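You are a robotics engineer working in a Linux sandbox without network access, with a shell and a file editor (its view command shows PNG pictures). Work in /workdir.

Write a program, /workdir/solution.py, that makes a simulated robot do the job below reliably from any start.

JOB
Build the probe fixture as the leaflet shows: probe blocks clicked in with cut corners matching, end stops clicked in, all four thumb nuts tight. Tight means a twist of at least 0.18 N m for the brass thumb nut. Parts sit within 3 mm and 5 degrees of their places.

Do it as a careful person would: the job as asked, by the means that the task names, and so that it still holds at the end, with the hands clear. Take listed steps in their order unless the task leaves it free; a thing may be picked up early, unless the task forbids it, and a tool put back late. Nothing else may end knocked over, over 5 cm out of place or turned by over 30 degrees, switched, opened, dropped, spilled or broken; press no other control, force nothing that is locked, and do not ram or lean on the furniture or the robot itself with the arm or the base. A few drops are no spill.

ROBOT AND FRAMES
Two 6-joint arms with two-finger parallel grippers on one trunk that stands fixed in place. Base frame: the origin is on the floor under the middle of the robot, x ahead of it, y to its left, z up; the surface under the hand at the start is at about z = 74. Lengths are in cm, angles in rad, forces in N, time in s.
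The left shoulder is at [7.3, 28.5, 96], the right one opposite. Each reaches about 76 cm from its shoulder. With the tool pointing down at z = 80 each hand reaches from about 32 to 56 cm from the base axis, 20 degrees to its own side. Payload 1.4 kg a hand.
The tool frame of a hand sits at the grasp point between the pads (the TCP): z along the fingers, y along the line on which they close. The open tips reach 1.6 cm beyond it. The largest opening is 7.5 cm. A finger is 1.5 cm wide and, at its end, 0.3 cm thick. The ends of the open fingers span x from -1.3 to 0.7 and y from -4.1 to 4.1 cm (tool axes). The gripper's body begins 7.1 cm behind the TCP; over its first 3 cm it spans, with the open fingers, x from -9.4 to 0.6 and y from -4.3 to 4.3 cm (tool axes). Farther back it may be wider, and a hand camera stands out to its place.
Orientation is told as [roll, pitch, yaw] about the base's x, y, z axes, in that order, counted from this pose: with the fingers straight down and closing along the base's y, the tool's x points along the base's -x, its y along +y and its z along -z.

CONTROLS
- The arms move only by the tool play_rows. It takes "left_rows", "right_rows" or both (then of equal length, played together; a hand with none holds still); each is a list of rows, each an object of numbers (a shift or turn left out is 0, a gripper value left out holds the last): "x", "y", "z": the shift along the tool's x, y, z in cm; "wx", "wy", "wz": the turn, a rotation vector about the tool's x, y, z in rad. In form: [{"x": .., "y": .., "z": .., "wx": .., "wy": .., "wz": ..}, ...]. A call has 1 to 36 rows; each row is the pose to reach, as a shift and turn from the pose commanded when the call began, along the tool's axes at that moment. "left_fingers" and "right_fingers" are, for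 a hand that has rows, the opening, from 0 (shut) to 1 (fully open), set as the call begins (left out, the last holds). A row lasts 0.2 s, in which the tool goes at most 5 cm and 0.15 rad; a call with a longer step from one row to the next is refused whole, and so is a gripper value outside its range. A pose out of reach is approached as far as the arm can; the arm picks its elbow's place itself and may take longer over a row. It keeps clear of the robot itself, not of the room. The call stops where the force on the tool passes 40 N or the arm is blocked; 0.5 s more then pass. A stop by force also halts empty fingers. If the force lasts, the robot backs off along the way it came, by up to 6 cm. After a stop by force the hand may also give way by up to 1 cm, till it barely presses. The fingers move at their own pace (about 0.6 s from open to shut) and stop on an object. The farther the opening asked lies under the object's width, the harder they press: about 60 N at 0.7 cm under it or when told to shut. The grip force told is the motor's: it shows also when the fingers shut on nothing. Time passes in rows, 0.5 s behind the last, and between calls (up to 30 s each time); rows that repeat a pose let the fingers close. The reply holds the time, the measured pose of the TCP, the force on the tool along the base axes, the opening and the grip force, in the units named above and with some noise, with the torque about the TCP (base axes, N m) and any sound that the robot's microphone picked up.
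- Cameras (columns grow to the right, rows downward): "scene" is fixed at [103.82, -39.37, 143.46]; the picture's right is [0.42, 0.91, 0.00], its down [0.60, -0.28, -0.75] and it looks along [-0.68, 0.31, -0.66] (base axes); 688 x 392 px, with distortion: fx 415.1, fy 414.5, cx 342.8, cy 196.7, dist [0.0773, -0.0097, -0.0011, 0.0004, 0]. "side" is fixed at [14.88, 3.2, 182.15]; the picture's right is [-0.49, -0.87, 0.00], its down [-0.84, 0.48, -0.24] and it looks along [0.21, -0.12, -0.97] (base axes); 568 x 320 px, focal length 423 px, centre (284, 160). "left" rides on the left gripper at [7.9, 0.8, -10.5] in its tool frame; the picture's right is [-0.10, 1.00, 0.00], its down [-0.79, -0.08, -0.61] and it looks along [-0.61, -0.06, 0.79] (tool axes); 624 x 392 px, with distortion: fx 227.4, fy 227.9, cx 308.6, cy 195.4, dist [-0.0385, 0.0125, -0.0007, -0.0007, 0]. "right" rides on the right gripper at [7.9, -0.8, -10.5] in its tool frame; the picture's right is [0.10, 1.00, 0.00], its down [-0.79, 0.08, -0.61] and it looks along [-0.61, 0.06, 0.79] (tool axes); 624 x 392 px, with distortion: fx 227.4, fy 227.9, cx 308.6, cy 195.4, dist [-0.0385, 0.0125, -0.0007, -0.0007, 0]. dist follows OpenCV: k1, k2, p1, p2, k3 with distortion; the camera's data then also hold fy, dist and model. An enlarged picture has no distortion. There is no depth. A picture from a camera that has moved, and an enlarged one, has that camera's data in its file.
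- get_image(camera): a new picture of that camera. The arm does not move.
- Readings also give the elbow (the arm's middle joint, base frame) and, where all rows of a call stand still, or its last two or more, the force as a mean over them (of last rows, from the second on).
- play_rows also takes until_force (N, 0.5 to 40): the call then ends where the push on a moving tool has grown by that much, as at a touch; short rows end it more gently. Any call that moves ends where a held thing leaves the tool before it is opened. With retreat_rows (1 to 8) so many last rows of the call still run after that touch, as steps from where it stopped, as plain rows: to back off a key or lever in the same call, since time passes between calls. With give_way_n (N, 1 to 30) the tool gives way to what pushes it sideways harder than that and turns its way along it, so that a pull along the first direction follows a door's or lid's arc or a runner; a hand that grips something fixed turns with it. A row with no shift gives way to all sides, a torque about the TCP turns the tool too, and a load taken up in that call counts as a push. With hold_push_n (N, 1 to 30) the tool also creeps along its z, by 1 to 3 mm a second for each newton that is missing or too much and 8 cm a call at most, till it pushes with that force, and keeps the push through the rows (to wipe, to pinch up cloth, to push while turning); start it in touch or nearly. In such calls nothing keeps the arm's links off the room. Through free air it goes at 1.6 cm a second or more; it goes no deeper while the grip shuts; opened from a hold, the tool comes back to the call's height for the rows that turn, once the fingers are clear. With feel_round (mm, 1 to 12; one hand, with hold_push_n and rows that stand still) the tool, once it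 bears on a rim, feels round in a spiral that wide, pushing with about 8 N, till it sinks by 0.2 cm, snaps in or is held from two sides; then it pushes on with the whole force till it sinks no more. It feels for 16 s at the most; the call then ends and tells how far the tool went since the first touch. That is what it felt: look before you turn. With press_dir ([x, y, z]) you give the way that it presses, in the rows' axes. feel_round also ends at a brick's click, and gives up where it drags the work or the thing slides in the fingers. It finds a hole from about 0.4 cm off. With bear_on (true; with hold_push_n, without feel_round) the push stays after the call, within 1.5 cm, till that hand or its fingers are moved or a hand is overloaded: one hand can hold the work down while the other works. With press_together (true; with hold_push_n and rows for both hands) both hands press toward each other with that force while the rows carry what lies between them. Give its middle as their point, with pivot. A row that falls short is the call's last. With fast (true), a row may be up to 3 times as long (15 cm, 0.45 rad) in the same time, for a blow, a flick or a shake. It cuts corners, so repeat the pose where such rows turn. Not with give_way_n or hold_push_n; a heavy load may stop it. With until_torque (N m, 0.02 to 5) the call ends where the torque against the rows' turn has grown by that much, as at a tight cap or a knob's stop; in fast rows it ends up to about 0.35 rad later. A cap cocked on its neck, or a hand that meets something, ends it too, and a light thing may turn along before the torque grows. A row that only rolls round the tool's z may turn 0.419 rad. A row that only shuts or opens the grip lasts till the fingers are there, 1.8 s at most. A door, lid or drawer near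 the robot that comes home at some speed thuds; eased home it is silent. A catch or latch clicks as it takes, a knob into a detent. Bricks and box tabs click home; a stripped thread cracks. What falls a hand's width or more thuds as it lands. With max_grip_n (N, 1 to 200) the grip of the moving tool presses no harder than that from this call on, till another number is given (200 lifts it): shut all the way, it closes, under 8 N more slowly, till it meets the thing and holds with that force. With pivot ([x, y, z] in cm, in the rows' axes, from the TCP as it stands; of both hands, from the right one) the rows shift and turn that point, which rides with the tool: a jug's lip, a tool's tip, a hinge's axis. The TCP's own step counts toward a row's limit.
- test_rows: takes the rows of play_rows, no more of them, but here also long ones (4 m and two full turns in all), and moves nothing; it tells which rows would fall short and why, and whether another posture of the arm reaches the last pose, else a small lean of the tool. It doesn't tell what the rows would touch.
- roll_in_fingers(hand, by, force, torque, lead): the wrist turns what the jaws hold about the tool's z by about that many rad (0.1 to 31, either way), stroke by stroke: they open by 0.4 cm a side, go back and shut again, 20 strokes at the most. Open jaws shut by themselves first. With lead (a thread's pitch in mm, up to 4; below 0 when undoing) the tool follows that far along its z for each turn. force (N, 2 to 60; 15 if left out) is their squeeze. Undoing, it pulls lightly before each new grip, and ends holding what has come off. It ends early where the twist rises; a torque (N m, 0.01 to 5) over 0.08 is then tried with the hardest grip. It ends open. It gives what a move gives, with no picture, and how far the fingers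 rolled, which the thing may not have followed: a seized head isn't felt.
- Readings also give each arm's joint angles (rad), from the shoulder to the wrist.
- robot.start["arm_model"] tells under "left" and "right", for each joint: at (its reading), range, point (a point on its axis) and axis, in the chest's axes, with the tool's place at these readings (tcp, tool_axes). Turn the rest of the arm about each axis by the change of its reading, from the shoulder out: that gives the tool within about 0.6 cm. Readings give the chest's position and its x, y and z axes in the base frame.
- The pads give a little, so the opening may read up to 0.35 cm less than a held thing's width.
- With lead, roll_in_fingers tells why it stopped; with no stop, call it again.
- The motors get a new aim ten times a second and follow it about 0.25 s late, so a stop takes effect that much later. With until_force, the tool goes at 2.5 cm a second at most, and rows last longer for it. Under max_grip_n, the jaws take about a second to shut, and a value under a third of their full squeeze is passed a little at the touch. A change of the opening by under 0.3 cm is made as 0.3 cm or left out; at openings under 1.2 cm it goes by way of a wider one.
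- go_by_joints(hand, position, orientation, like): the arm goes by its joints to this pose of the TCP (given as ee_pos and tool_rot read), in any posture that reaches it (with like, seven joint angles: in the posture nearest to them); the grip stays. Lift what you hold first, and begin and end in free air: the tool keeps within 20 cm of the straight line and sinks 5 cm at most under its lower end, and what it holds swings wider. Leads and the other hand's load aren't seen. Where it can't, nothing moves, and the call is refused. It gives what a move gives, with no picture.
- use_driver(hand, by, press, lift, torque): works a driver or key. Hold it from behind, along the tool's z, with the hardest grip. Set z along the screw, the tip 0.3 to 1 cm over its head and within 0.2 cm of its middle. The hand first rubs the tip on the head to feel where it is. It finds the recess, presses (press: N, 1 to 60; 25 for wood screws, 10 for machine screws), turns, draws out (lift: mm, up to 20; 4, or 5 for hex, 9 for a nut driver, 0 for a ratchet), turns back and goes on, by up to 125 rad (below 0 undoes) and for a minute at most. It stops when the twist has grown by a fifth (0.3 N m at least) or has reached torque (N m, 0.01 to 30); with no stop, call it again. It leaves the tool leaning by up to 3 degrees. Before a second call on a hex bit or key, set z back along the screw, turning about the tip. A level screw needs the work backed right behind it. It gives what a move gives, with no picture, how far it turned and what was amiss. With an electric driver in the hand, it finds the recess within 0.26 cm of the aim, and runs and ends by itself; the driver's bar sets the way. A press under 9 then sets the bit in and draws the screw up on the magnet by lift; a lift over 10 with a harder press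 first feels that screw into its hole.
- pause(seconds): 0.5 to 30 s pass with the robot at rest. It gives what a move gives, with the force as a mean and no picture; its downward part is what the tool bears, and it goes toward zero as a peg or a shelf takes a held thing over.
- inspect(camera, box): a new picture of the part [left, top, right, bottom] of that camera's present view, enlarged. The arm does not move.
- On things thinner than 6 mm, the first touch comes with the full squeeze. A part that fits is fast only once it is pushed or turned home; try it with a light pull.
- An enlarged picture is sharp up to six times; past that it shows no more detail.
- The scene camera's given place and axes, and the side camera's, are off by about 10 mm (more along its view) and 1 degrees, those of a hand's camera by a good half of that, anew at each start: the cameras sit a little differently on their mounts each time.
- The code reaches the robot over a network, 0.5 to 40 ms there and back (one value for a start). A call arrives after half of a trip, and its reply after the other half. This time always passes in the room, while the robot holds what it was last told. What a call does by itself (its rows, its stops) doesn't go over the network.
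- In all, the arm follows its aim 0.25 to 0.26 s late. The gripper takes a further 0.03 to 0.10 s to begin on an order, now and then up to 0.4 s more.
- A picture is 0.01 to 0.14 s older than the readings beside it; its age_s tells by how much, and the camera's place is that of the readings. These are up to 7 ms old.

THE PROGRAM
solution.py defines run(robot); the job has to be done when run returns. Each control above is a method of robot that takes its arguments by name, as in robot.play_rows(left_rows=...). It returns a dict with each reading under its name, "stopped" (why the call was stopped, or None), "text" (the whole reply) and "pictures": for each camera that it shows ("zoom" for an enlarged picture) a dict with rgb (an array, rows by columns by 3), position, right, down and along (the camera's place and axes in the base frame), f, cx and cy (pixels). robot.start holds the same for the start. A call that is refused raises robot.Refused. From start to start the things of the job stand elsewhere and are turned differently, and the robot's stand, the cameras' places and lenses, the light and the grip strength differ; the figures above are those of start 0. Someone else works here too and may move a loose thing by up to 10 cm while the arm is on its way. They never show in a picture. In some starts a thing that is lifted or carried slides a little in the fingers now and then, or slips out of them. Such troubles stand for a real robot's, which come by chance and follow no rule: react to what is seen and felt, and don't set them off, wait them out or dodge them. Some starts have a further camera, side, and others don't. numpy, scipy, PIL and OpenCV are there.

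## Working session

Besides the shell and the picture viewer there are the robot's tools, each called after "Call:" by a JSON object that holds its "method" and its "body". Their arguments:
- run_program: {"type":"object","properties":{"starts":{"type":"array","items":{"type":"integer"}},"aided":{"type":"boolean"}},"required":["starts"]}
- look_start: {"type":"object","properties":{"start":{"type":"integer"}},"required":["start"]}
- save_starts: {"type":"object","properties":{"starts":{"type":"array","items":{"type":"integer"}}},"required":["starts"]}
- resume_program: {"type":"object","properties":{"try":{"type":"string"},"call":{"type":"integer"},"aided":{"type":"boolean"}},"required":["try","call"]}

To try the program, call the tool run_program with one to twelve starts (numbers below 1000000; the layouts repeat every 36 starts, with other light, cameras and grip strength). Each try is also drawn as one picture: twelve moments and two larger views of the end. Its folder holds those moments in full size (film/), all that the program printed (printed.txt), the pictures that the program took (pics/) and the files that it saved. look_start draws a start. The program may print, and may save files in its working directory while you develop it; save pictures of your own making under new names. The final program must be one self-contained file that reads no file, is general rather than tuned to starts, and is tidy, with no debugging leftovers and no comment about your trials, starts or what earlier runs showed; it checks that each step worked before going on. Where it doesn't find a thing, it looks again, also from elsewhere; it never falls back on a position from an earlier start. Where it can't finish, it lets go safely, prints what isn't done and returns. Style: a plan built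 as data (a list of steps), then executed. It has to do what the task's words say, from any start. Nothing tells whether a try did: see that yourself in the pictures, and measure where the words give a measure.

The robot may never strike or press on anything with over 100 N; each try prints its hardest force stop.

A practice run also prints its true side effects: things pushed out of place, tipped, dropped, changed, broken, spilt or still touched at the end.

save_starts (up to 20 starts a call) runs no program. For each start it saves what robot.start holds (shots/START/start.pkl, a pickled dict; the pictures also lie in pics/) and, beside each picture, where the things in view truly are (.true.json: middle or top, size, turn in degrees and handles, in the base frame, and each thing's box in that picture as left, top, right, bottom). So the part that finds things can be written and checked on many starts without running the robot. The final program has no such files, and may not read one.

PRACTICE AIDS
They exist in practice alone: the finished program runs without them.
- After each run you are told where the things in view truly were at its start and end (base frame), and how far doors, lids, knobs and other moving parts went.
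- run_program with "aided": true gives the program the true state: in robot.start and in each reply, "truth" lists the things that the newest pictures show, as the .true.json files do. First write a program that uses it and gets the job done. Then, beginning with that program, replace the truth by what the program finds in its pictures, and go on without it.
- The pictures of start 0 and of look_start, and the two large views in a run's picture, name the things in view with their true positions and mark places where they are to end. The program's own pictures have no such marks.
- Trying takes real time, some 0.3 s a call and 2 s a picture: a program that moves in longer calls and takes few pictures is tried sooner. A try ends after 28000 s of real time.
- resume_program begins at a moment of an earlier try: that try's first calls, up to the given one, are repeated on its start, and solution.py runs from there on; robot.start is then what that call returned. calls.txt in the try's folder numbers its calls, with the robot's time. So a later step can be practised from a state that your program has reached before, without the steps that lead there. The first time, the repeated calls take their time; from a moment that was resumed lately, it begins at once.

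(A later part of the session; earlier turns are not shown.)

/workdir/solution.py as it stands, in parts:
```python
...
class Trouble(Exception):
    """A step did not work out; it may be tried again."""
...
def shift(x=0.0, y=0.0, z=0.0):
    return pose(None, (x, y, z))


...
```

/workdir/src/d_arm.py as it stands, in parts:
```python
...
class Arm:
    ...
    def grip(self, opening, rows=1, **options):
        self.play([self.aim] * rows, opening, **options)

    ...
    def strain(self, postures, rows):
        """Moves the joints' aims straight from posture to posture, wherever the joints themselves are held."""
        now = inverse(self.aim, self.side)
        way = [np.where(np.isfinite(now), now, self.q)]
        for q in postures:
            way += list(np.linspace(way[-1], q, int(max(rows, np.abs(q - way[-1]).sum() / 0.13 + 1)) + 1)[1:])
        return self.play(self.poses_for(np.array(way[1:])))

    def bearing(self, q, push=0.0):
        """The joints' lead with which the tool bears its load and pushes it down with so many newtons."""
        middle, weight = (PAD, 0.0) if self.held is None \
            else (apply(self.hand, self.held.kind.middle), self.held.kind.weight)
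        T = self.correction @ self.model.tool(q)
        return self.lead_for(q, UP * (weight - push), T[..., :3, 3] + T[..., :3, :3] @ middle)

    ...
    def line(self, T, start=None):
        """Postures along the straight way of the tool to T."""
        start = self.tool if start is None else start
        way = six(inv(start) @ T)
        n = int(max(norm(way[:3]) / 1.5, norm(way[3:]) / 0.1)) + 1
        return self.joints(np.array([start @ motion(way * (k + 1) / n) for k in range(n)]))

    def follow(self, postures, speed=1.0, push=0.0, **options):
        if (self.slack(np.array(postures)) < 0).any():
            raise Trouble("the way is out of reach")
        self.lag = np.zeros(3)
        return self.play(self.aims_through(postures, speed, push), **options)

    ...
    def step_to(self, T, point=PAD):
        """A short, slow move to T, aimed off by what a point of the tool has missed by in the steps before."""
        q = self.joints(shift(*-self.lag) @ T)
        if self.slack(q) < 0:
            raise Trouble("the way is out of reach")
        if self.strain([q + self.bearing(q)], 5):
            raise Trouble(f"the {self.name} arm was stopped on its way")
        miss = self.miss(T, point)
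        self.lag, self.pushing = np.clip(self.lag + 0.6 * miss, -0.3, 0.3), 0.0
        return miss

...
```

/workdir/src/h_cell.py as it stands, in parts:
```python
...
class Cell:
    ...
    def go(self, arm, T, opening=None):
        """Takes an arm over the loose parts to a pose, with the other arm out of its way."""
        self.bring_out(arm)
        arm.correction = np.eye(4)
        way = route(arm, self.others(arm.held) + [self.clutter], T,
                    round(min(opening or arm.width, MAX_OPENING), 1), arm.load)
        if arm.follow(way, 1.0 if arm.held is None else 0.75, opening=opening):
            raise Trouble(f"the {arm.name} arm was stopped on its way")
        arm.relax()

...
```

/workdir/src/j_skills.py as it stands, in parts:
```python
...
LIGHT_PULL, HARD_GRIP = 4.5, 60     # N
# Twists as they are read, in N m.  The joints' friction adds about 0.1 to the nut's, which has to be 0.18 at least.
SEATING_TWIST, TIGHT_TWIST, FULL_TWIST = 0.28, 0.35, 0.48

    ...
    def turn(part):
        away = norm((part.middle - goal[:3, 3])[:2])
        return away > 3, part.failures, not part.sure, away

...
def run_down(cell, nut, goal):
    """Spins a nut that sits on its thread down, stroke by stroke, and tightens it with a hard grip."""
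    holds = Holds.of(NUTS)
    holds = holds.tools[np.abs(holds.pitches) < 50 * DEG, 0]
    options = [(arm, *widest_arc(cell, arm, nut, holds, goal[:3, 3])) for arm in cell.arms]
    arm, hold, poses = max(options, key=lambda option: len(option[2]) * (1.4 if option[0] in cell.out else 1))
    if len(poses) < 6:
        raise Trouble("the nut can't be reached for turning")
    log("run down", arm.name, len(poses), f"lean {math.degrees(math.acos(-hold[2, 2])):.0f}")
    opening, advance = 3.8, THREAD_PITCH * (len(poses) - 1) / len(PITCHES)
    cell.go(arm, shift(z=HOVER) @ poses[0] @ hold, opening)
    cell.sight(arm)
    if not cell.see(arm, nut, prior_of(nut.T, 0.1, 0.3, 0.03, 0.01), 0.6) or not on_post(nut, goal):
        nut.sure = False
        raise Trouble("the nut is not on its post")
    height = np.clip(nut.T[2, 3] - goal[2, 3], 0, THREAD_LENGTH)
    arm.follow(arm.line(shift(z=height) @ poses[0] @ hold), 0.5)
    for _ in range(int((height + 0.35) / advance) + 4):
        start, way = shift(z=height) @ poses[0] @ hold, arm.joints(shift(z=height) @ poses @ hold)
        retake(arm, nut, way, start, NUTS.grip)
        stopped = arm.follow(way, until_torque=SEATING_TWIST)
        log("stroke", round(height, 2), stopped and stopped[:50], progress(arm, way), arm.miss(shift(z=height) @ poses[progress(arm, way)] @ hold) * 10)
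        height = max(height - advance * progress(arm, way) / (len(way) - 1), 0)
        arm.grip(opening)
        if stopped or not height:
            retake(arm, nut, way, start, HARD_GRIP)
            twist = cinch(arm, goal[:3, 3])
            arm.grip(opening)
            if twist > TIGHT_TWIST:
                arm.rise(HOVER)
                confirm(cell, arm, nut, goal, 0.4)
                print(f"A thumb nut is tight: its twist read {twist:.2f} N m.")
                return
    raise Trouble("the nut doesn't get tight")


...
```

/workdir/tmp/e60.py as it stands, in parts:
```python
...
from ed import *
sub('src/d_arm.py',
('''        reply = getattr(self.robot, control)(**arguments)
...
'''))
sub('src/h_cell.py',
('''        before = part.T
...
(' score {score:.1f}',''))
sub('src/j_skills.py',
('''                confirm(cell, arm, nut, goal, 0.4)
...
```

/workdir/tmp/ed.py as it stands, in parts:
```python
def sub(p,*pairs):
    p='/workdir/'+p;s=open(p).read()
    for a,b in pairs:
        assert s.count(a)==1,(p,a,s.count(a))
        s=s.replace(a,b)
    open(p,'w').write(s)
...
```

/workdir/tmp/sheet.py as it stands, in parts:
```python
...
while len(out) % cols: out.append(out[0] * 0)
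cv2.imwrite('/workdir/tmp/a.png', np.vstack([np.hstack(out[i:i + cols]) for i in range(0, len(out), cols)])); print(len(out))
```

```bash
cd /workdir && python3 - <<'EOF'
import sys; sys.path.insert(0,'/workdir/tmp')
from ed import *
sub('src/j_skills.py',
('''    """Spins a nut that sits on its thread down, stroke by stroke, and tightens it with a hard grip."""
''','''    """Spins a nut that sits on its thread down, stroke by stroke, and tightens it with a hard grip.

    It is tight once it takes the full twist or, where the fingers slip before that, after a second firm turn.
    """
'''),
('''    arm.follow(arm.line(shift(z=height) @ poses[0] @ hold), 0.5)
    for _ in range(int((height + 0.35) / advance) + 4):
''','''    arm.follow(arm.line(shift(z=height) @ poses[0] @ hold), 0.5)
    firm_turns = 0
    for _ in range(int((height + 0.35) / advance) + 5):
'''),
('''            if twist > TIGHT_TWIST:
''','''            firm_turns += int(twist > FIRM_TWIST)
            if twist >= FULL_TWIST or firm_turns == 2:
'''),
('SEATING_TWIST, TIGHT_TWIST, FULL_TWIST =','SEATING_TWIST, FIRM_TWIST, FULL_TWIST ='),
("# Twists as they are read, in N m.  The joints' friction adds about 0.1 to the nut's, which has to be 0.18 at least.",
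 "# Twists as they are read, in N m: the joints' friction on top of the nut's own, which has to be 0.18 at least."))
sub('src/d_arm.py',
('''        if self.strain([q + self.bearing(q)], 5):
            raise Trouble(f"the {self.name} arm was stopped on its way")
''','''        stopped = self.strain([q + self.bearing(q)], 5)
        if stopped:
            raise Trouble(f"a step of the {self.name} arm ended early ({stopped})")
'''))
sub('src/h_cell.py',
('''        if arm.follow(way, 1.0 if arm.held is None else 0.75, opening=opening):
            raise Trouble(f"the {arm.name} arm was stopped on its way")
''','''        stopped = arm.follow(way, 1.0 if arm.held is None else 0.75, opening=opening)
        if stopped:
            raise Trouble(f"a move of the {arm.name} arm ended early ({stopped})")
'''))
EOF
python3 final.py && diff old/final_v1.py solution.py; python3 -c "import solution" && cp solution.py old/final_v2.py && md5sum solution.py
```

```text
never used: ['_', '__init__', 'run']
undefined: []
unused in wiry {'v'}
2695 lines; {120: 0, 125: 0, 130: 0, 140: 0}
874,875c874,876
<         if self.strain([q + self.bearing(q)], 5):
<             raise Trouble(f"the {self.name} arm was stopped on its way")
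---
>         stopped = self.strain([q + self.bearing(q)], 5)
>         if stopped:
>             raise Trouble(f"a step of the {self.name} arm ended early ({stopped})")
1602,1603c1603,1605
<         if arm.follow(way, 1.0 if arm.held is None else 0.75, opening=opening):
<             raise Trouble(f"the {arm.name} arm was stopped on its way")
---
>         stopped = arm.follow(way, 1.0 if arm.held is None else 0.75, opening=opening)
>         if stopped:
>             raise Trouble(f"a move of the {arm.name} arm ended early ({stopped})")
2150,2151c2152,2153
< # Twists as they are read, in N m.  The joints' friction adds about 0.1 to the nut's, which has to be 0.18 at least.
< SEATING_TWIST, TIGHT_TWIST, FULL_TWIST = 0.28, 0.35, 0.48
---
> # Twists as they are read, in N m: the joints' friction on top of the nut's own, which has to be 0.18 at least.
> SEATING_TWIST, FIRM_TWIST, FULL_TWIST = 0.28, 0.35, 0.48
2560c2562,2565
<     """Spins a nut that sits on its thread down, stroke by stroke, and tightens it with a hard grip."""
---
>     """Spins a nut that sits on its thread down, stroke by stroke, and tightens it with a hard grip.
> 
>     It is tight once it takes the full twist or, where the fingers slip before that, after a second firm turn.
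>     """
2575c2580,2581
<     for _ in range(int((height + 0.35) / advance) + 4):
---
>     firm_turns = 0
>     for _ in range(int((height + 0.35) / advance) + 5):
2585c2591,2592
<             if twist > TIGHT_TWIST:
---
>             firm_turns += int(twist > FIRM_TWIST)
>             if twist >= FULL_TWIST or firm_turns == 2:
fb9d4c015adf4f6f0b9f04ff5ef6a188  solution.py
```

Call:
{"method": "run_program", "body": {"starts": [324,325,326,327,328,329,330,331,332,356]}}

```text
start 324: the program ran to its end; ended at 2005 s after 1161 calls; force stops 0; side effects: none; picture: runs/055_start324/film.png
truly, at the start (base frame, cm): white floating plate middle [39.6, 25.0, 75.3], turned -63.0 degrees; steel spring middle [62.4, -28.6, 75.3], turned -47.0 degrees; steel spring middle [34.8, -46.9, 75.3], turned -90.0 degrees; steel spring middle [27.0, -29.8, 75.3], turned -58.0 degrees; steel spring middle [29.6, -7.1, 75.3], turned 8.0 degrees; red probe block middle [51.4, -29.9, 76.3], turned -88.0 degrees; yellow probe block middle [26.4, -14.2, 75.5], turned -8.0 degrees; blue probe block middle [51.2, -24.4, 76.3], turned -88.0 degrees; green probe block middle [63.9, -33.4, 75.5], turned -159.0 degrees; brass thumb nut middle [36.3, -17.7, 75.7], turned -98.0 degrees; orange end stop middle [45.3, -19.1, 75.8], turned -88.0 degrees; brass thumb nut middle [35.0, -24.8, 75.7], turned -88.0 degrees; orange end stop middle [45.4, -24.6, 75.8], turned -88.0 degrees; brass thumb nut middle [38.3, -29.9, 75.7], turned -40.0 degrees; orange end stop middle [45.6, -30.1, 75.8], turned -88.0 degrees; brass thumb nut middle [41.3, -50.2, 75.0], turned -41.0 degrees
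truly, at the end (base frame, cm): white floating plate middle [45.0, -2.0, 79.7], turned -90.0 degrees; steel spring middle [50.7, -11.1, 77.1], turned -55.0 degrees; steel spring middle [50.8, 7.1, 77.1], turned -76.0 degrees; steel spring middle [39.2, -11.1, 77.1], turned 5.0 degrees; steel spring middle [39.2, 7.2, 77.1], turned 12.0 degrees; red probe block middle [48.3, 0.0, 77.4], turned -90.0 degrees; yellow probe block middle [48.3, -3.9, 77.4], turned -90.0 degrees; blue probe block middle [41.7, 0.0, 77.4], turned -90.0 degrees; green probe block middle [41.7, -3.9, 77.4], turned -90.0 degrees; brass thumb nut middle [50.8, -11.2, 80.0], turned 59.0 degrees; orange end stop middle [41.6, -7.3, 80.1], turned -90.0 degrees; brass thumb nut middle [39.2, 7.2, 80.0], turned -10.0 degrees; orange end stop middle [41.7, 3.3, 80.1], turned -90.0 degrees; brass thumb nut middle [39.2, -11.2, 80.0], turned 95.0 degrees; orange end stop middle [48.2, -7.3, 80.1], turned -90.0 degrees; brass thumb nut middle [50.8, 7.2, 80.0], turned 84.0 degrees
A thumb nut is tight: its twist read 0.57 N m.
A thumb nut is tight: its twist read 0.65 N m.
A thumb nut is tight: its twist read 0.54 N m.
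A thumb nut is tight: its twist read 0.69 N m.
The probe fixture is built.

start 325: the program ran to its end; ended at 2273 s after 1389 calls; force stops 0; side effects: none; picture: runs/055_start325/film.png
truly, at the start (base frame, cm): white floating plate middle [48.4, 24.8, 75.3], turned 117.0 degrees; steel spring middle [69.5, -27.4, 75.3], turned 116.0 degrees; steel spring middle [36.2, -36.0, 75.3], turned 96.0 degrees; steel spring middle [46.3, -19.6, 76.0], turned -13.0 degrees; steel spring middle [53.2, -44.8, 75.3], turned -180.0 degrees; red probe block middle [61.0, -32.3, 76.3], turned -90.0 degrees; yellow probe block middle [38.8, -11.7, 75.5], turned 1.0 degrees; blue probe block middle [61.0, -26.8, 76.3], turned -90.0 degrees; green probe block middle [65.3, -45.9, 75.5], turned -161.0 degrees; brass thumb nut middle [42.2, 0.6, 75.0], turned -161.0 degrees; orange end stop middle [55.2, -21.3, 75.8], turned -90.0 degrees; brass thumb nut middle [44.8, -26.7, 75.7], turned -90.0 degrees; orange end stop middle [55.2, -26.8, 75.8], turned -90.0 degrees; brass thumb nut middle [44.8, -32.2, 75.7], turned -90.0 degrees; orange end stop middle [55.2, -32.3, 75.8], turned -90.0 degrees; brass thumb nut middle [38.8, -43.1, 75.0], turned 62.0 degrees
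truly, at the end (base frame, cm): white floating plate middle [54.9, -1.9, 79.7], turned 90.0 degrees; steel spring middle [60.7, -11.1, 77.1], turned 159.0 degrees; steel spring middle [49.2, 7.3, 77.1], turned -170.0 degrees; steel spring middle [60.8, 7.3, 77.1], turned 20.0 degrees; steel spring middle [49.2, -11.1, 77.1], turned -166.0 degrees; red probe block middle [58.3, 0.0, 77.4], turned -90.0 degrees; yellow probe block middle [58.3, -3.9, 77.4], turned -90.0 degrees; blue probe block middle [51.7, 0.0, 77.4], turned -90.0 degrees; green probe block middle [51.7, -3.9, 77.4], turned -90.0 degrees; brass thumb nut middle [60.8, -11.1, 80.0], turned 12.0 degrees; orange end stop middle [51.6, -7.2, 80.1], turned -89.0 degrees; brass thumb nut middle [49.1, 7.2, 80.0], turned -7.0 degrees; orange end stop middle [51.6, 3.4, 80.1], turned -90.0 degrees; brass thumb nut middle [49.2, -11.2, 80.0], turned -180.0 degrees; orange end stop middle [58.2, -7.2, 80.1], turned -90.0 degrees; brass thumb nut middle [60.7, 7.3, 80.0], turned -138.0 degrees
A thumb nut is tight: its twist read 0.52 N m.
A thumb nut is tight: its twist read 0.58 N m.
A thumb nut is tight: its twist read 0.63 N m.
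A thumb nut is tight: its twist read 0.55 N m.
The probe fixture is built.

start 326: the program ran to its end; ended at 2483 s after 1495 calls; force stops 0; side effects: none; picture: runs/055_start326/film.png
truly, at the start (base frame, cm): white floating plate middle [44.3, 39.1, 75.3], turned 81.0 degrees; steel spring middle [25.9, -22.8, 75.3], turned -1.0 degrees; steel spring middle [58.6, -9.4, 75.3], turned -166.0 degrees; steel spring middle [59.7, -17.6, 75.3], turned -156.0 degrees; steel spring middle [36.7, -34.0, 75.3], turned -71.0 degrees; red probe block middle [51.0, -22.3, 76.3], turned -90.0 degrees; yellow probe block middle [33.4, 6.0, 75.5], turned -61.0 degrees; blue probe block middle [51.0, -16.8, 76.3], turned -90.0 degrees; green probe block middle [43.8, -33.8, 75.3], turned -2.0 degrees; brass thumb nut middle [26.2, -3.2, 75.0], turned -38.0 degrees; orange end stop middle [45.2, -11.3, 75.8], turned -90.0 degrees; brass thumb nut middle [34.8, -16.7, 75.7], turned -90.0 degrees; orange end stop middle [45.2, -16.8, 75.8], turned -90.0 degrees; brass thumb nut middle [41.2, -23.8, 75.7], turned 84.0 degrees; orange end stop middle [45.2, -22.3, 75.8], turned -90.0 degrees; brass thumb nut middle [26.9, -29.8, 75.0], turned 101.0 degrees
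truly, at the end (base frame, cm): white floating plate middle [45.1, 8.0, 79.7], turned -91.0 degrees; steel spring middle [39.2, -1.2, 77.1], turned 17.0 degrees; steel spring middle [39.4, 17.2, 77.1], turned -62.0 degrees; red probe block middle [48.4, 9.9, 77.4], turned -90.0 degrees; yellow probe block middle [48.3, 6.0, 77.4], turned -91.0 degrees; blue probe block middle [41.8, 9.9, 77.4], turned -90.0 degrees; green probe block middle [41.7, 6.0, 77.4], turned -91.0 degrees; brass thumb nut middle [51.0, 17.1, 80.0], turned 50.0 degrees; orange end stop middle [41.7, 2.7, 80.1], turned -90.0 degrees; brass thumb nut middle [39.4, 17.2, 80.0], turned 58.0 degrees; orange end stop middle [41.9, 13.3, 80.1], turned -90.0 degrees; brass thumb nut middle [50.8, -1.3, 80.0], turned 140.0 degrees; orange end stop middle [48.3, 2.6, 80.1], turned -91.0 degrees; brass thumb nut middle [39.2, -1.2, 80.0], turned -127.0 degrees; orange end stop middle [48.5, 13.2, 80.1], turned -91.0 degrees; black parts board middle [43.0, -19.5, 74.8], turned -90.0 degrees
While trying to put a spring on the near left post: the spring doesn't lie as it did.
While trying to put a spring on the near right post: the spring is not where it was.
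A thumb nut is tight: its twist read 0.58 N m.
A thumb nut is tight: its twist read 0.58 N m.
A thumb nut is tight: its twist read 0.74 N m.
A thumb nut is tight: its twist read 0.51 N m.
The probe fixture is built.

start 327: the program ran to its end; ended at 2177 s after 1280 calls; force stops 0; side effects: none; picture: runs/055_start327/film.png
truly, at the start (base frame, cm): white floating plate middle [41.0, 41.5, 75.3], turned 84.0 degrees; steel spring middle [59.2, -21.2, 75.3], turned 49.0 degrees; steel spring middle [51.4, -11.5, 74.7], turned -97.0 degrees; steel spring middle [27.6, 17.6, 75.3], turned -67.0 degrees; steel spring middle [51.8, 16.1, 75.3], turned -49.0 degrees; red probe block middle [46.6, -16.5, 76.3], turned -92.0 degrees; yellow probe block middle [51.6, -2.7, 75.5], turned -66.0 degrees; blue probe block middle [46.7, -11.1, 76.3], turned -92.0 degrees; green probe block middle [39.5, -29.4, 75.5], turned -113.0 degrees; brass thumb nut middle [23.8, 1.1, 75.0], turned 167.0 degrees; orange end stop middle [41.1, -5.4, 75.8], turned -92.0 degrees; brass thumb nut middle [35.7, -12.1, 75.8], turned 29.0 degrees; orange end stop middle [40.9, -10.9, 75.8], turned -92.0 degrees; brass thumb nut middle [30.4, -16.1, 75.7], turned -92.0 degrees; orange end stop middle [40.8, -16.4, 75.8], turned -92.0 degrees; brass thumb nut middle [23.3, -29.0, 75.0], turned -111.0 degrees
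truly, at the end (base frame, cm): white floating plate middle [40.0, 13.0, 79.7], turned 90.0 degrees; steel spring middle [34.2, 3.9, 77.1], turned 55.0 degrees; steel spring middle [45.8, 22.3, 77.1], turned -3.0 degrees; steel spring middle [34.2, 22.2, 77.1], turned -59.0 degrees; steel spring middle [45.7, 3.8, 77.1], turned -60.0 degrees; red probe block middle [43.3, 15.0, 77.4], turned -90.0 degrees; yellow probe block middle [43.3, 11.1, 77.4], turned -91.0 degrees; blue probe block middle [36.7, 15.0, 77.4], turned -90.0 degrees; green probe block middle [36.7, 11.1, 77.4], turned -90.0 degrees; brass thumb nut middle [45.8, 22.2, 80.0], turned 13.0 degrees; orange end stop middle [36.7, 7.7, 80.1], turned -90.0 degrees; brass thumb nut middle [34.2, 3.8, 80.0], turned -154.0 degrees; orange end stop middle [36.7, 18.3, 80.1], turned -90.0 degrees; brass thumb nut middle [45.8, 3.8, 80.0], turned 107.0 degrees; orange end stop middle [43.3, 7.7, 80.1], turned -90.0 degrees; brass thumb nut middle [34.2, 22.2, 80.0], turned 26.0 degrees
A thumb nut is tight: its twist read 0.61 N m.
While trying to tighten a thumb nut on the far right post: the nut doesn't catch on its thread.
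A thumb nut is tight: its twist read 0.61 N m.
A thumb nut is tight: its twist read 0.75 N m.
A thumb nut is tight: its twist read 0.48 N m.
The probe fixture is built.

start 328: the program ran to its end; ended at 2286 s after 1458 calls; force stops 0; side effects: none; picture: runs/055_start328/film.png
truly, at the start (base frame, cm): white floating plate middle [47.0, 28.4, 75.3], turned 156.0 degrees; steel spring middle [34.8, -19.9, 75.3], turned -86.0 degrees; steel spring middle [47.2, -41.8, 75.3], turned 65.0 degrees; steel spring middle [61.2, -37.3, 74.7], turned 2.0 degrees; steel spring middle [65.7, -8.2, 75.3], turned -170.0 degrees; red probe block middle [61.0, -27.3, 76.3], turned -90.0 degrees; yellow probe block middle [36.5, -2.9, 75.5], turned 103.0 degrees; blue probe block middle [61.0, -21.8, 76.3], turned -90.0 degrees; green probe block middle [58.6, -41.5, 75.5], turned 0.0 degrees; brass thumb nut middle [42.1, -10.1, 75.0], turned -65.0 degrees; orange end stop middle [55.2, -16.3, 75.8], turned -90.0 degrees; brass thumb nut middle [44.8, -21.7, 75.7], turned -90.0 degrees; orange end stop middle [55.2, -21.8, 75.8], turned -90.0 degrees; brass thumb nut middle [44.8, -27.2, 75.7], turned -90.0 degrees; orange end stop middle [55.2, -27.3, 75.8], turned -90.0 degrees; brass thumb nut middle [74.0, -34.6, 75.0], turned 44.0 degrees
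truly, at the end (base frame, cm): white floating plate middle [55.0, 3.0, 79.7], turned 89.0 degrees; steel spring middle [60.7, -6.3, 77.1], turned -10.0 degrees; steel spring middle [49.2, -6.2, 77.1], turned 171.0 degrees; steel spring middle [49.3, 12.2, 77.1], turned -43.0 degrees; steel spring middle [60.9, 12.1, 77.1], turned -140.0 degrees; red probe block middle [58.3, 4.9, 77.4], turned -90.0 degrees; yellow probe block middle [58.3, 1.0, 77.4], turned -90.0 degrees; blue probe block middle [51.7, 5.0, 77.4], turned -90.0 degrees; green probe block middle [51.7, 1.1, 77.4], turned -90.0 degrees; brass thumb nut middle [60.9, 12.2, 80.0], turned 51.0 degrees; orange end stop middle [58.2, -2.3, 80.1], turned -90.0 degrees; brass thumb nut middle [60.8, -6.2, 80.0], turned -40.0 degrees; orange end stop middle [58.4, 8.3, 80.1], turned -90.0 degrees; brass thumb nut middle [49.3, 12.2, 80.0], turned -16.0 degrees; orange end stop middle [51.6, -2.3, 80.1], turned -91.0 degrees; brass thumb nut middle [49.2, -6.2, 80.0], turned -146.0 degrees
A thumb nut is tight: its twist read 0.79 N m.
A thumb nut is tight: its twist read 0.62 N m.
A thumb nut is tight: its twist read 0.53 N m.
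A thumb nut is tight: its twist read 0.52 N m.
The probe fixture is built.

start 329: the program ran to its end; ended at 2198 s after 1332 calls; force stops 0; side effects: none; picture: runs/055_start329/film.png
truly, at the start (base frame, cm): white floating plate middle [43.8, 22.9, 75.3], turned -62.0 degrees; steel spring middle [40.3, -38.9, 76.0], turned 39.0 degrees; steel spring middle [65.6, -31.0, 75.3], turned 73.0 degrees; steel spring middle [39.8, -54.1, 75.3], turned -175.0 degrees; steel spring middle [28.5, -27.6, 75.3], turned 177.0 degrees; red probe block middle [51.0, -37.2, 76.3], turned -90.0 degrees; yellow probe block middle [26.6, -5.1, 75.5], turned -130.0 degrees; blue probe block middle [51.0, -31.7, 76.3], turned -90.0 degrees; green probe block middle [68.2, -39.9, 75.5], turned -179.0 degrees; brass thumb nut middle [33.0, -12.3, 75.0], turned 72.0 degrees; orange end stop middle [45.2, -26.2, 75.8], turned -90.0 degrees; brass thumb nut middle [34.8, -31.7, 75.7], turned -90.0 degrees; orange end stop middle [45.2, -31.7, 75.8], turned -90.0 degrees; brass thumb nut middle [34.8, -37.2, 75.7], turned -90.0 degrees; orange end stop middle [44.8, -39.6, 75.3], turned 128.0 degrees; brass thumb nut middle [40.6, -48.6, 75.0], turned 152.0 degrees
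truly, at the end (base frame, cm): white floating plate middle [44.9, -6.9, 79.7], turned -90.0 degrees; steel spring middle [50.7, -16.1, 77.1], turned 70.0 degrees; steel spring middle [39.1, -16.0, 77.1], turned -172.0 degrees; steel spring middle [39.1, 2.3, 77.1], turned -92.0 degrees; red probe block middle [48.2, -5.0, 77.4], turned -90.0 degrees; yellow probe block middle [48.2, -8.9, 77.4], turned -90.0 degrees; blue probe block middle [41.6, -4.9, 77.4], turned -90.0 degrees; green probe block middle [41.6, -8.8, 77.4], turned -90.0 degrees; brass thumb nut middle [50.8, 2.3, 80.0], turned 147.0 degrees; orange end stop middle [41.6, -12.2, 80.1], turned -90.0 degrees; brass thumb nut middle [39.2, 2.3, 80.0], turned 156.0 degrees; orange end stop middle [41.6, -1.6, 80.1], turned -91.0 degrees; brass thumb nut middle [50.7, -16.1, 80.0], turned 160.0 degrees; orange end stop middle [48.2, -12.2, 80.1], turned -90.0 degrees; brass thumb nut middle [39.1, -16.1, 80.0], turned 163.0 degrees; orange end stop middle [48.2, -1.6, 80.1], turned -91.0 degrees
A thumb nut is tight: its twist read 0.49 N m.
A thumb nut is tight: its twist read 0.71 N m.
A thumb nut is tight: its twist read 0.69 N m.
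While trying to tighten a thumb nut on the near right post: the thumb nut is not where it was.
A thumb nut is tight: its twist read 0.49 N m.
The probe fixture is built.

start 330: the program ran to its end; ended at 2146 s after 1257 calls; force stops 0; side effects: none; picture: runs/055_start330/film.png
truly, at the start (base frame, cm): white floating plate middle [38.3, 27.0, 75.3], turned 94.0 degrees; steel spring middle [34.9, -16.4, 75.3], turned -115.0 degrees; steel spring middle [28.9, -25.1, 75.3], turned 116.0 degrees; steel spring middle [33.7, -8.9, 75.3], turned 166.0 degrees; steel spring middle [57.5, -17.5, 75.3], turned -111.0 degrees; red probe block middle [51.0, -32.3, 76.3], turned -90.0 degrees; yellow probe block middle [28.9, -7.2, 75.5], turned 65.0 degrees; blue probe block middle [51.0, -26.8, 76.3], turned -90.0 degrees; green probe block middle [63.3, -34.7, 75.5], turned -122.0 degrees; brass thumb nut middle [25.7, -15.5, 75.0], turned -70.0 degrees; orange end stop middle [45.2, -21.3, 75.8], turned -90.0 degrees; brass thumb nut middle [34.8, -26.7, 75.7], turned -90.0 degrees; orange end stop middle [44.9, -24.0, 75.3], turned -4.0 degrees; brass thumb nut middle [34.8, -32.2, 75.7], turned -90.0 degrees; orange end stop middle [45.2, -32.3, 75.8], turned -90.0 degrees; brass thumb nut middle [31.8, -47.7, 75.0], turned -158.0 degrees
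truly, at the end (base frame, cm): white floating plate middle [45.0, -2.0, 79.7], turned 89.0 degrees; steel spring middle [39.4, 7.3, 77.1], turned -177.0 degrees; steel spring middle [39.1, -11.1, 77.1], turned 96.0 degrees; steel spring middle [50.9, 7.2, 77.1], turned -149.0 degrees; steel spring middle [50.8, -11.2, 77.1], turned -96.0 degrees; red probe block middle [48.4, 0.0, 77.4], turned -90.0 degrees; yellow probe block middle [48.3, -3.9, 77.4], turned -91.0 degrees; blue probe block middle [41.8, 0.0, 77.4], turned -90.0 degrees; green probe block middle [41.8, -3.9, 77.4], turned -90.0 degrees; brass thumb nut middle [50.9, 7.2, 80.0], turned 128.0 degrees; orange end stop middle [48.3, -7.3, 80.1], turned -91.0 degrees; brass thumb nut middle [50.8, -11.2, 80.0], turned 169.0 degrees; orange end stop middle [48.4, 3.3, 80.1], turned 90.0 degrees; brass thumb nut middle [39.2, -11.1, 80.0], turned -44.0 degrees; orange end stop middle [41.7, -7.2, 80.1], turned -90.0 degrees; brass thumb nut middle [39.3, 7.3, 80.0], turned 117.0 degrees
While trying to lay the floating plate on the springs: the floating plate is not where it was.
A thumb nut is tight: its twist read 0.54 N m.
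A thumb nut is tight: its twist read 0.59 N m.
A thumb nut is tight: its twist read 0.50 N m.
A thumb nut is tight: its twist read 0.53 N m.
The probe fixture is built.

start 331: the program ran to its end; ended at 2511 s after 1515 calls; force stops 0; side effects: none; picture: runs/055_start331/film.png
truly, at the start (base frame, cm): white floating plate middle [50.8, 29.1, 75.3], turned -51.0 degrees; steel spring middle [42.1, -21.5, 74.7], turned 172.0 degrees; steel spring middle [24.4, -37.9, 75.3], turned 139.0 degrees; steel spring middle [27.2, -33.9, 75.3], turned 155.0 degrees; steel spring middle [60.5, -32.4, 75.3], turned -35.0 degrees; red probe block middle [55.6, -38.2, 75.9], turned -19.0 degrees; yellow probe block middle [52.9, -21.7, 75.9], turned -113.0 degrees; blue probe block middle [51.0, -31.7, 76.3], turned -90.0 degrees; green probe block middle [70.2, -41.2, 75.5], turned -127.0 degrees; brass thumb nut middle [27.0, -19.3, 75.0], turned -142.0 degrees; orange end stop middle [45.0, -24.2, 75.3], turned -173.0 degrees; brass thumb nut middle [34.8, -31.7, 75.7], turned -90.0 degrees; orange end stop middle [45.2, -31.7, 75.8], turned -90.0 degrees; brass thumb nut middle [40.2, -39.2, 75.7], turned -138.0 degrees; orange end stop middle [45.2, -37.2, 75.8], turned -90.0 degrees; brass thumb nut middle [26.2, -45.3, 75.0], turned -66.0 degrees
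truly, at the end (base frame, cm): white floating plate middle [45.0, -6.8, 79.7], turned -90.0 degrees; steel spring middle [50.8, 2.3, 77.1], turned -44.0 degrees; steel spring middle [39.3, -16.0, 77.1], turned -171.0 degrees; steel spring middle [39.2, 2.3, 77.1], turned -98.0 degrees; steel spring middle [50.8, -16.2, 77.1], turned 13.0 degrees; red probe block middle [48.3, -5.0, 77.4], turned -90.0 degrees; yellow probe block middle [48.3, -8.9, 77.4], turned -89.0 degrees; blue probe block middle [41.7, -4.9, 77.4], turned -90.0 degrees; green probe block middle [41.7, -8.8, 77.4], turned -90.0 degrees; brass thumb nut middle [50.8, 2.3, 80.0], turned 31.0 degrees; orange end stop middle [41.7, -12.1, 80.1], turned 90.0 degrees; brass thumb nut middle [50.8, -16.1, 80.0], turned -5.0 degrees; orange end stop middle [41.7, -1.5, 80.1], turned -90.0 degrees; brass thumb nut middle [39.2, 2.3, 80.0], turned -32.0 degrees; orange end stop middle [48.3, -12.2, 80.1], turned -90.0 degrees; brass thumb nut middle [39.2, -16.1, 80.0], turned 38.0 degrees
A thumb nut is tight: its twist read 0.48 N m.
A thumb nut is tight: its twist read 0.51 N m.
A thumb nut is tight: its twist read 0.67 N m.
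While trying to tighten a thumb nut on the near right post: the thumb nut doesn't lie as it did.
While trying to tighten a thumb nut on the near right post: the thumb nut is not where it was.
A thumb nut is tight: its twist read 0.53 N m.
The probe fixture is built.

start 332: the program ran to its end; ended at 1996 s after 1194 calls; force stops 0; side effects: none; picture: runs/055_start332/film.png
truly, at the start (base frame, cm): white floating plate middle [47.9, 30.0, 75.3], turned -10.0 degrees; steel spring middle [26.9, -13.1, 75.3], turned -27.0 degrees; steel spring middle [31.8, 2.3, 75.3], turned 83.0 degrees; steel spring middle [28.8, -37.3, 75.3], turned -101.0 degrees; steel spring middle [30.3, -40.9, 74.7], turned -79.0 degrees; red probe block middle [51.0, -32.3, 76.3], turned -90.0 degrees; yellow probe block middle [44.7, -16.9, 75.9], turned 137.0 degrees; blue probe block middle [51.0, -26.8, 76.3], turned -90.0 degrees; green probe block middle [42.4, -49.4, 75.5], turned -18.0 degrees; brass thumb nut middle [26.6, 4.5, 75.0], turned 35.0 degrees; orange end stop middle [45.2, -21.3, 75.8], turned -90.0 degrees; brass thumb nut middle [34.8, -26.8, 75.7], turned -90.0 degrees; orange end stop middle [45.2, -26.8, 75.8], turned -90.0 degrees; brass thumb nut middle [34.8, -32.3, 75.7], turned -90.0 degrees; orange end stop middle [45.2, -32.3, 75.8], turned -90.0 degrees; brass thumb nut middle [50.4, -50.8, 75.0], turned -94.0 degrees
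truly, at the end (base frame, cm): white floating plate middle [44.9, -2.0, 79.7], turned -90.0 degrees; steel spring middle [50.8, -11.1, 77.1], turned 20.0 degrees; steel spring middle [50.8, 7.2, 77.1], turned 157.0 degrees; steel spring middle [39.1, 7.2, 77.1], turned 33.0 degrees; steel spring middle [39.1, -11.2, 77.1], turned 180.0 degrees; red probe block middle [48.2, 0.0, 77.4], turned -90.0 degrees; yellow probe block middle [48.3, -3.9, 77.4], turned -90.0 degrees; blue probe block middle [41.6, 0.0, 77.4], turned -90.0 degrees; green probe block middle [41.7, -3.9, 77.4], turned -90.0 degrees; brass thumb nut middle [39.1, 7.2, 80.0], turned 90.0 degrees; orange end stop middle [48.2, -7.3, 80.1], turned -90.0 degrees; brass thumb nut middle [50.8, -11.2, 80.0], turned 6.0 degrees; orange end stop middle [41.6, -7.3, 80.1], turned -89.0 degrees; brass thumb nut middle [50.7, 7.2, 80.0], turned -2.0 degrees; orange end stop middle [41.6, 3.3, 80.1], turned -89.0 degrees; brass thumb nut middle [39.2, -11.2, 80.0], turned 67.0 degrees
A thumb nut is tight: its twist read 0.58 N m.
A thumb nut is tight: its twist read 0.55 N m.
A thumb nut is tight: its twist read 0.63 N m.
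A thumb nut is tight: its twist read 0.51 N m.
The probe fixture is built.

start 356: the program ran to its end; ended at 2654 s after 1729 calls; force stops 0; side effects: none; picture: runs/055_start356/film.png
truly, at the start (base frame, cm): white floating plate middle [54.2, 41.0, 75.3], turned -117.0 degrees; steel spring middle [65.7, -23.1, 76.0], turned -72.0 degrees; steel spring middle [49.1, 18.4, 75.3], turned 159.0 degrees; steel spring middle [46.9, 6.0, 75.3], turned -98.0 degrees; steel spring middle [50.2, -12.2, 76.0], turned 32.0 degrees; red probe block middle [63.1, -16.5, 76.3], turned -87.0 degrees; yellow probe block middle [44.5, 12.3, 75.5], turned -151.0 degrees; blue probe block middle [62.9, -11.0, 76.3], turned -87.0 degrees; green probe block middle [51.1, -33.5, 75.5], turned 168.0 degrees; brass thumb nut middle [41.0, 6.3, 75.0], turned -77.0 degrees; orange end stop middle [56.8, -5.8, 75.8], turned -87.0 degrees; brass thumb nut middle [46.7, -11.9, 75.7], turned -87.0 degrees; orange end stop middle [57.1, -11.3, 75.8], turned -87.0 degrees; brass thumb nut middle [47.0, -17.4, 75.7], turned -87.0 degrees; orange end stop middle [57.4, -16.8, 75.8], turned -87.0 degrees; brass thumb nut middle [48.7, -25.7, 75.7], turned 172.0 degrees
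truly, at the end (base frame, cm): white floating plate middle [60.0, 12.9, 79.7], turned -90.0 degrees; steel spring middle [54.3, 22.2, 77.1], turned -14.0 degrees; steel spring middle [54.2, 3.8, 77.1], turned 123.0 degrees; steel spring middle [65.7, 22.1, 77.1], turned -158.0 degrees; steel spring middle [65.7, 3.7, 77.1], turned 21.0 degrees; red probe block middle [63.3, 14.9, 77.4], turned -90.0 degrees; yellow probe block middle [63.3, 11.0, 77.4], turned -90.0 degrees; blue probe block middle [56.7, 14.9, 77.4], turned -90.0 degrees; green probe block middle [56.7, 11.0, 77.4], turned -90.0 degrees; brass thumb nut middle [54.2, 22.1, 80.0], turned -166.0 degrees; orange end stop middle [63.3, 18.2, 80.1], turned -90.0 degrees; brass thumb nut middle [65.8, 3.7, 80.0], turned -25.0 degrees; orange end stop middle [63.3, 7.6, 80.1], turned -89.0 degrees; brass thumb nut middle [54.2, 3.7, 80.0], turned 62.0 degrees; orange end stop middle [56.7, 18.3, 80.1], turned -91.0 degrees; brass thumb nut middle [65.8, 22.1, 80.0], turned -84.0 degrees
While trying to put a spring on the far left post: the spring doesn't lie as it did.
A thumb nut is tight: its twist read 0.53 N m.
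A thumb nut is tight: its twist read 0.48 N m.
A thumb nut is tight: its twist read 0.54 N m.
A thumb nut is tight: its twist read 0.52 N m.
The probe fixture is built.
```

```bash
cd /workdir && md5sum solution.py old/final_v2.py && ls runs | tail -n 10
```

```text
fb9d4c015adf4f6f0b9f04ff5ef6a188  solution.py
fb9d4c015adf4f6f0b9f04ff5ef6a188  old/final_v2.py
055_start324
055_start325
055_start326
055_start327
055_start328
055_start329
055_start330
055_start331
055_start332
055_start356
```

View /workdir/runs/055_start326/film.png

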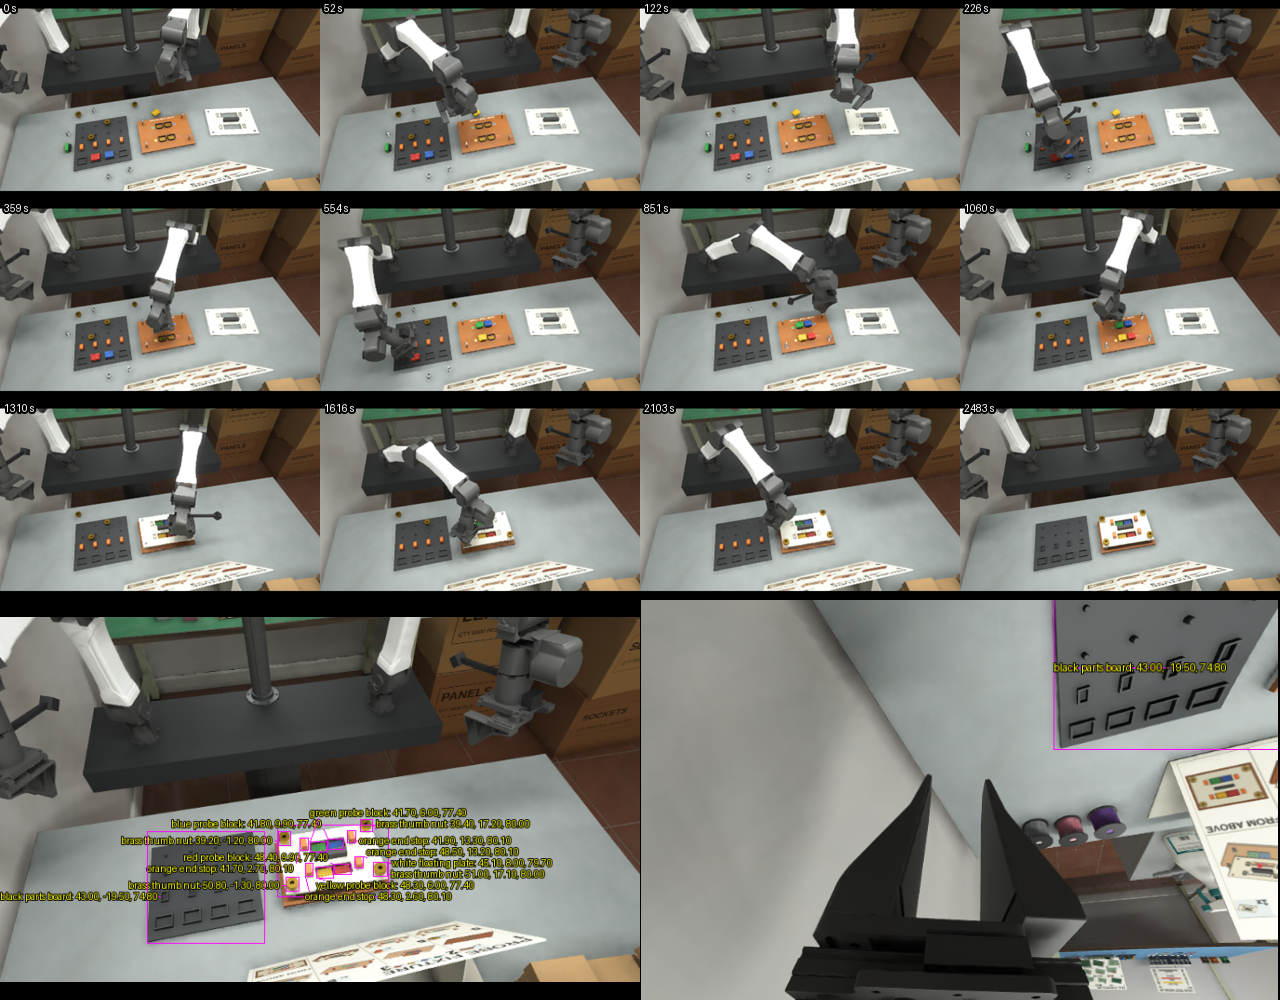

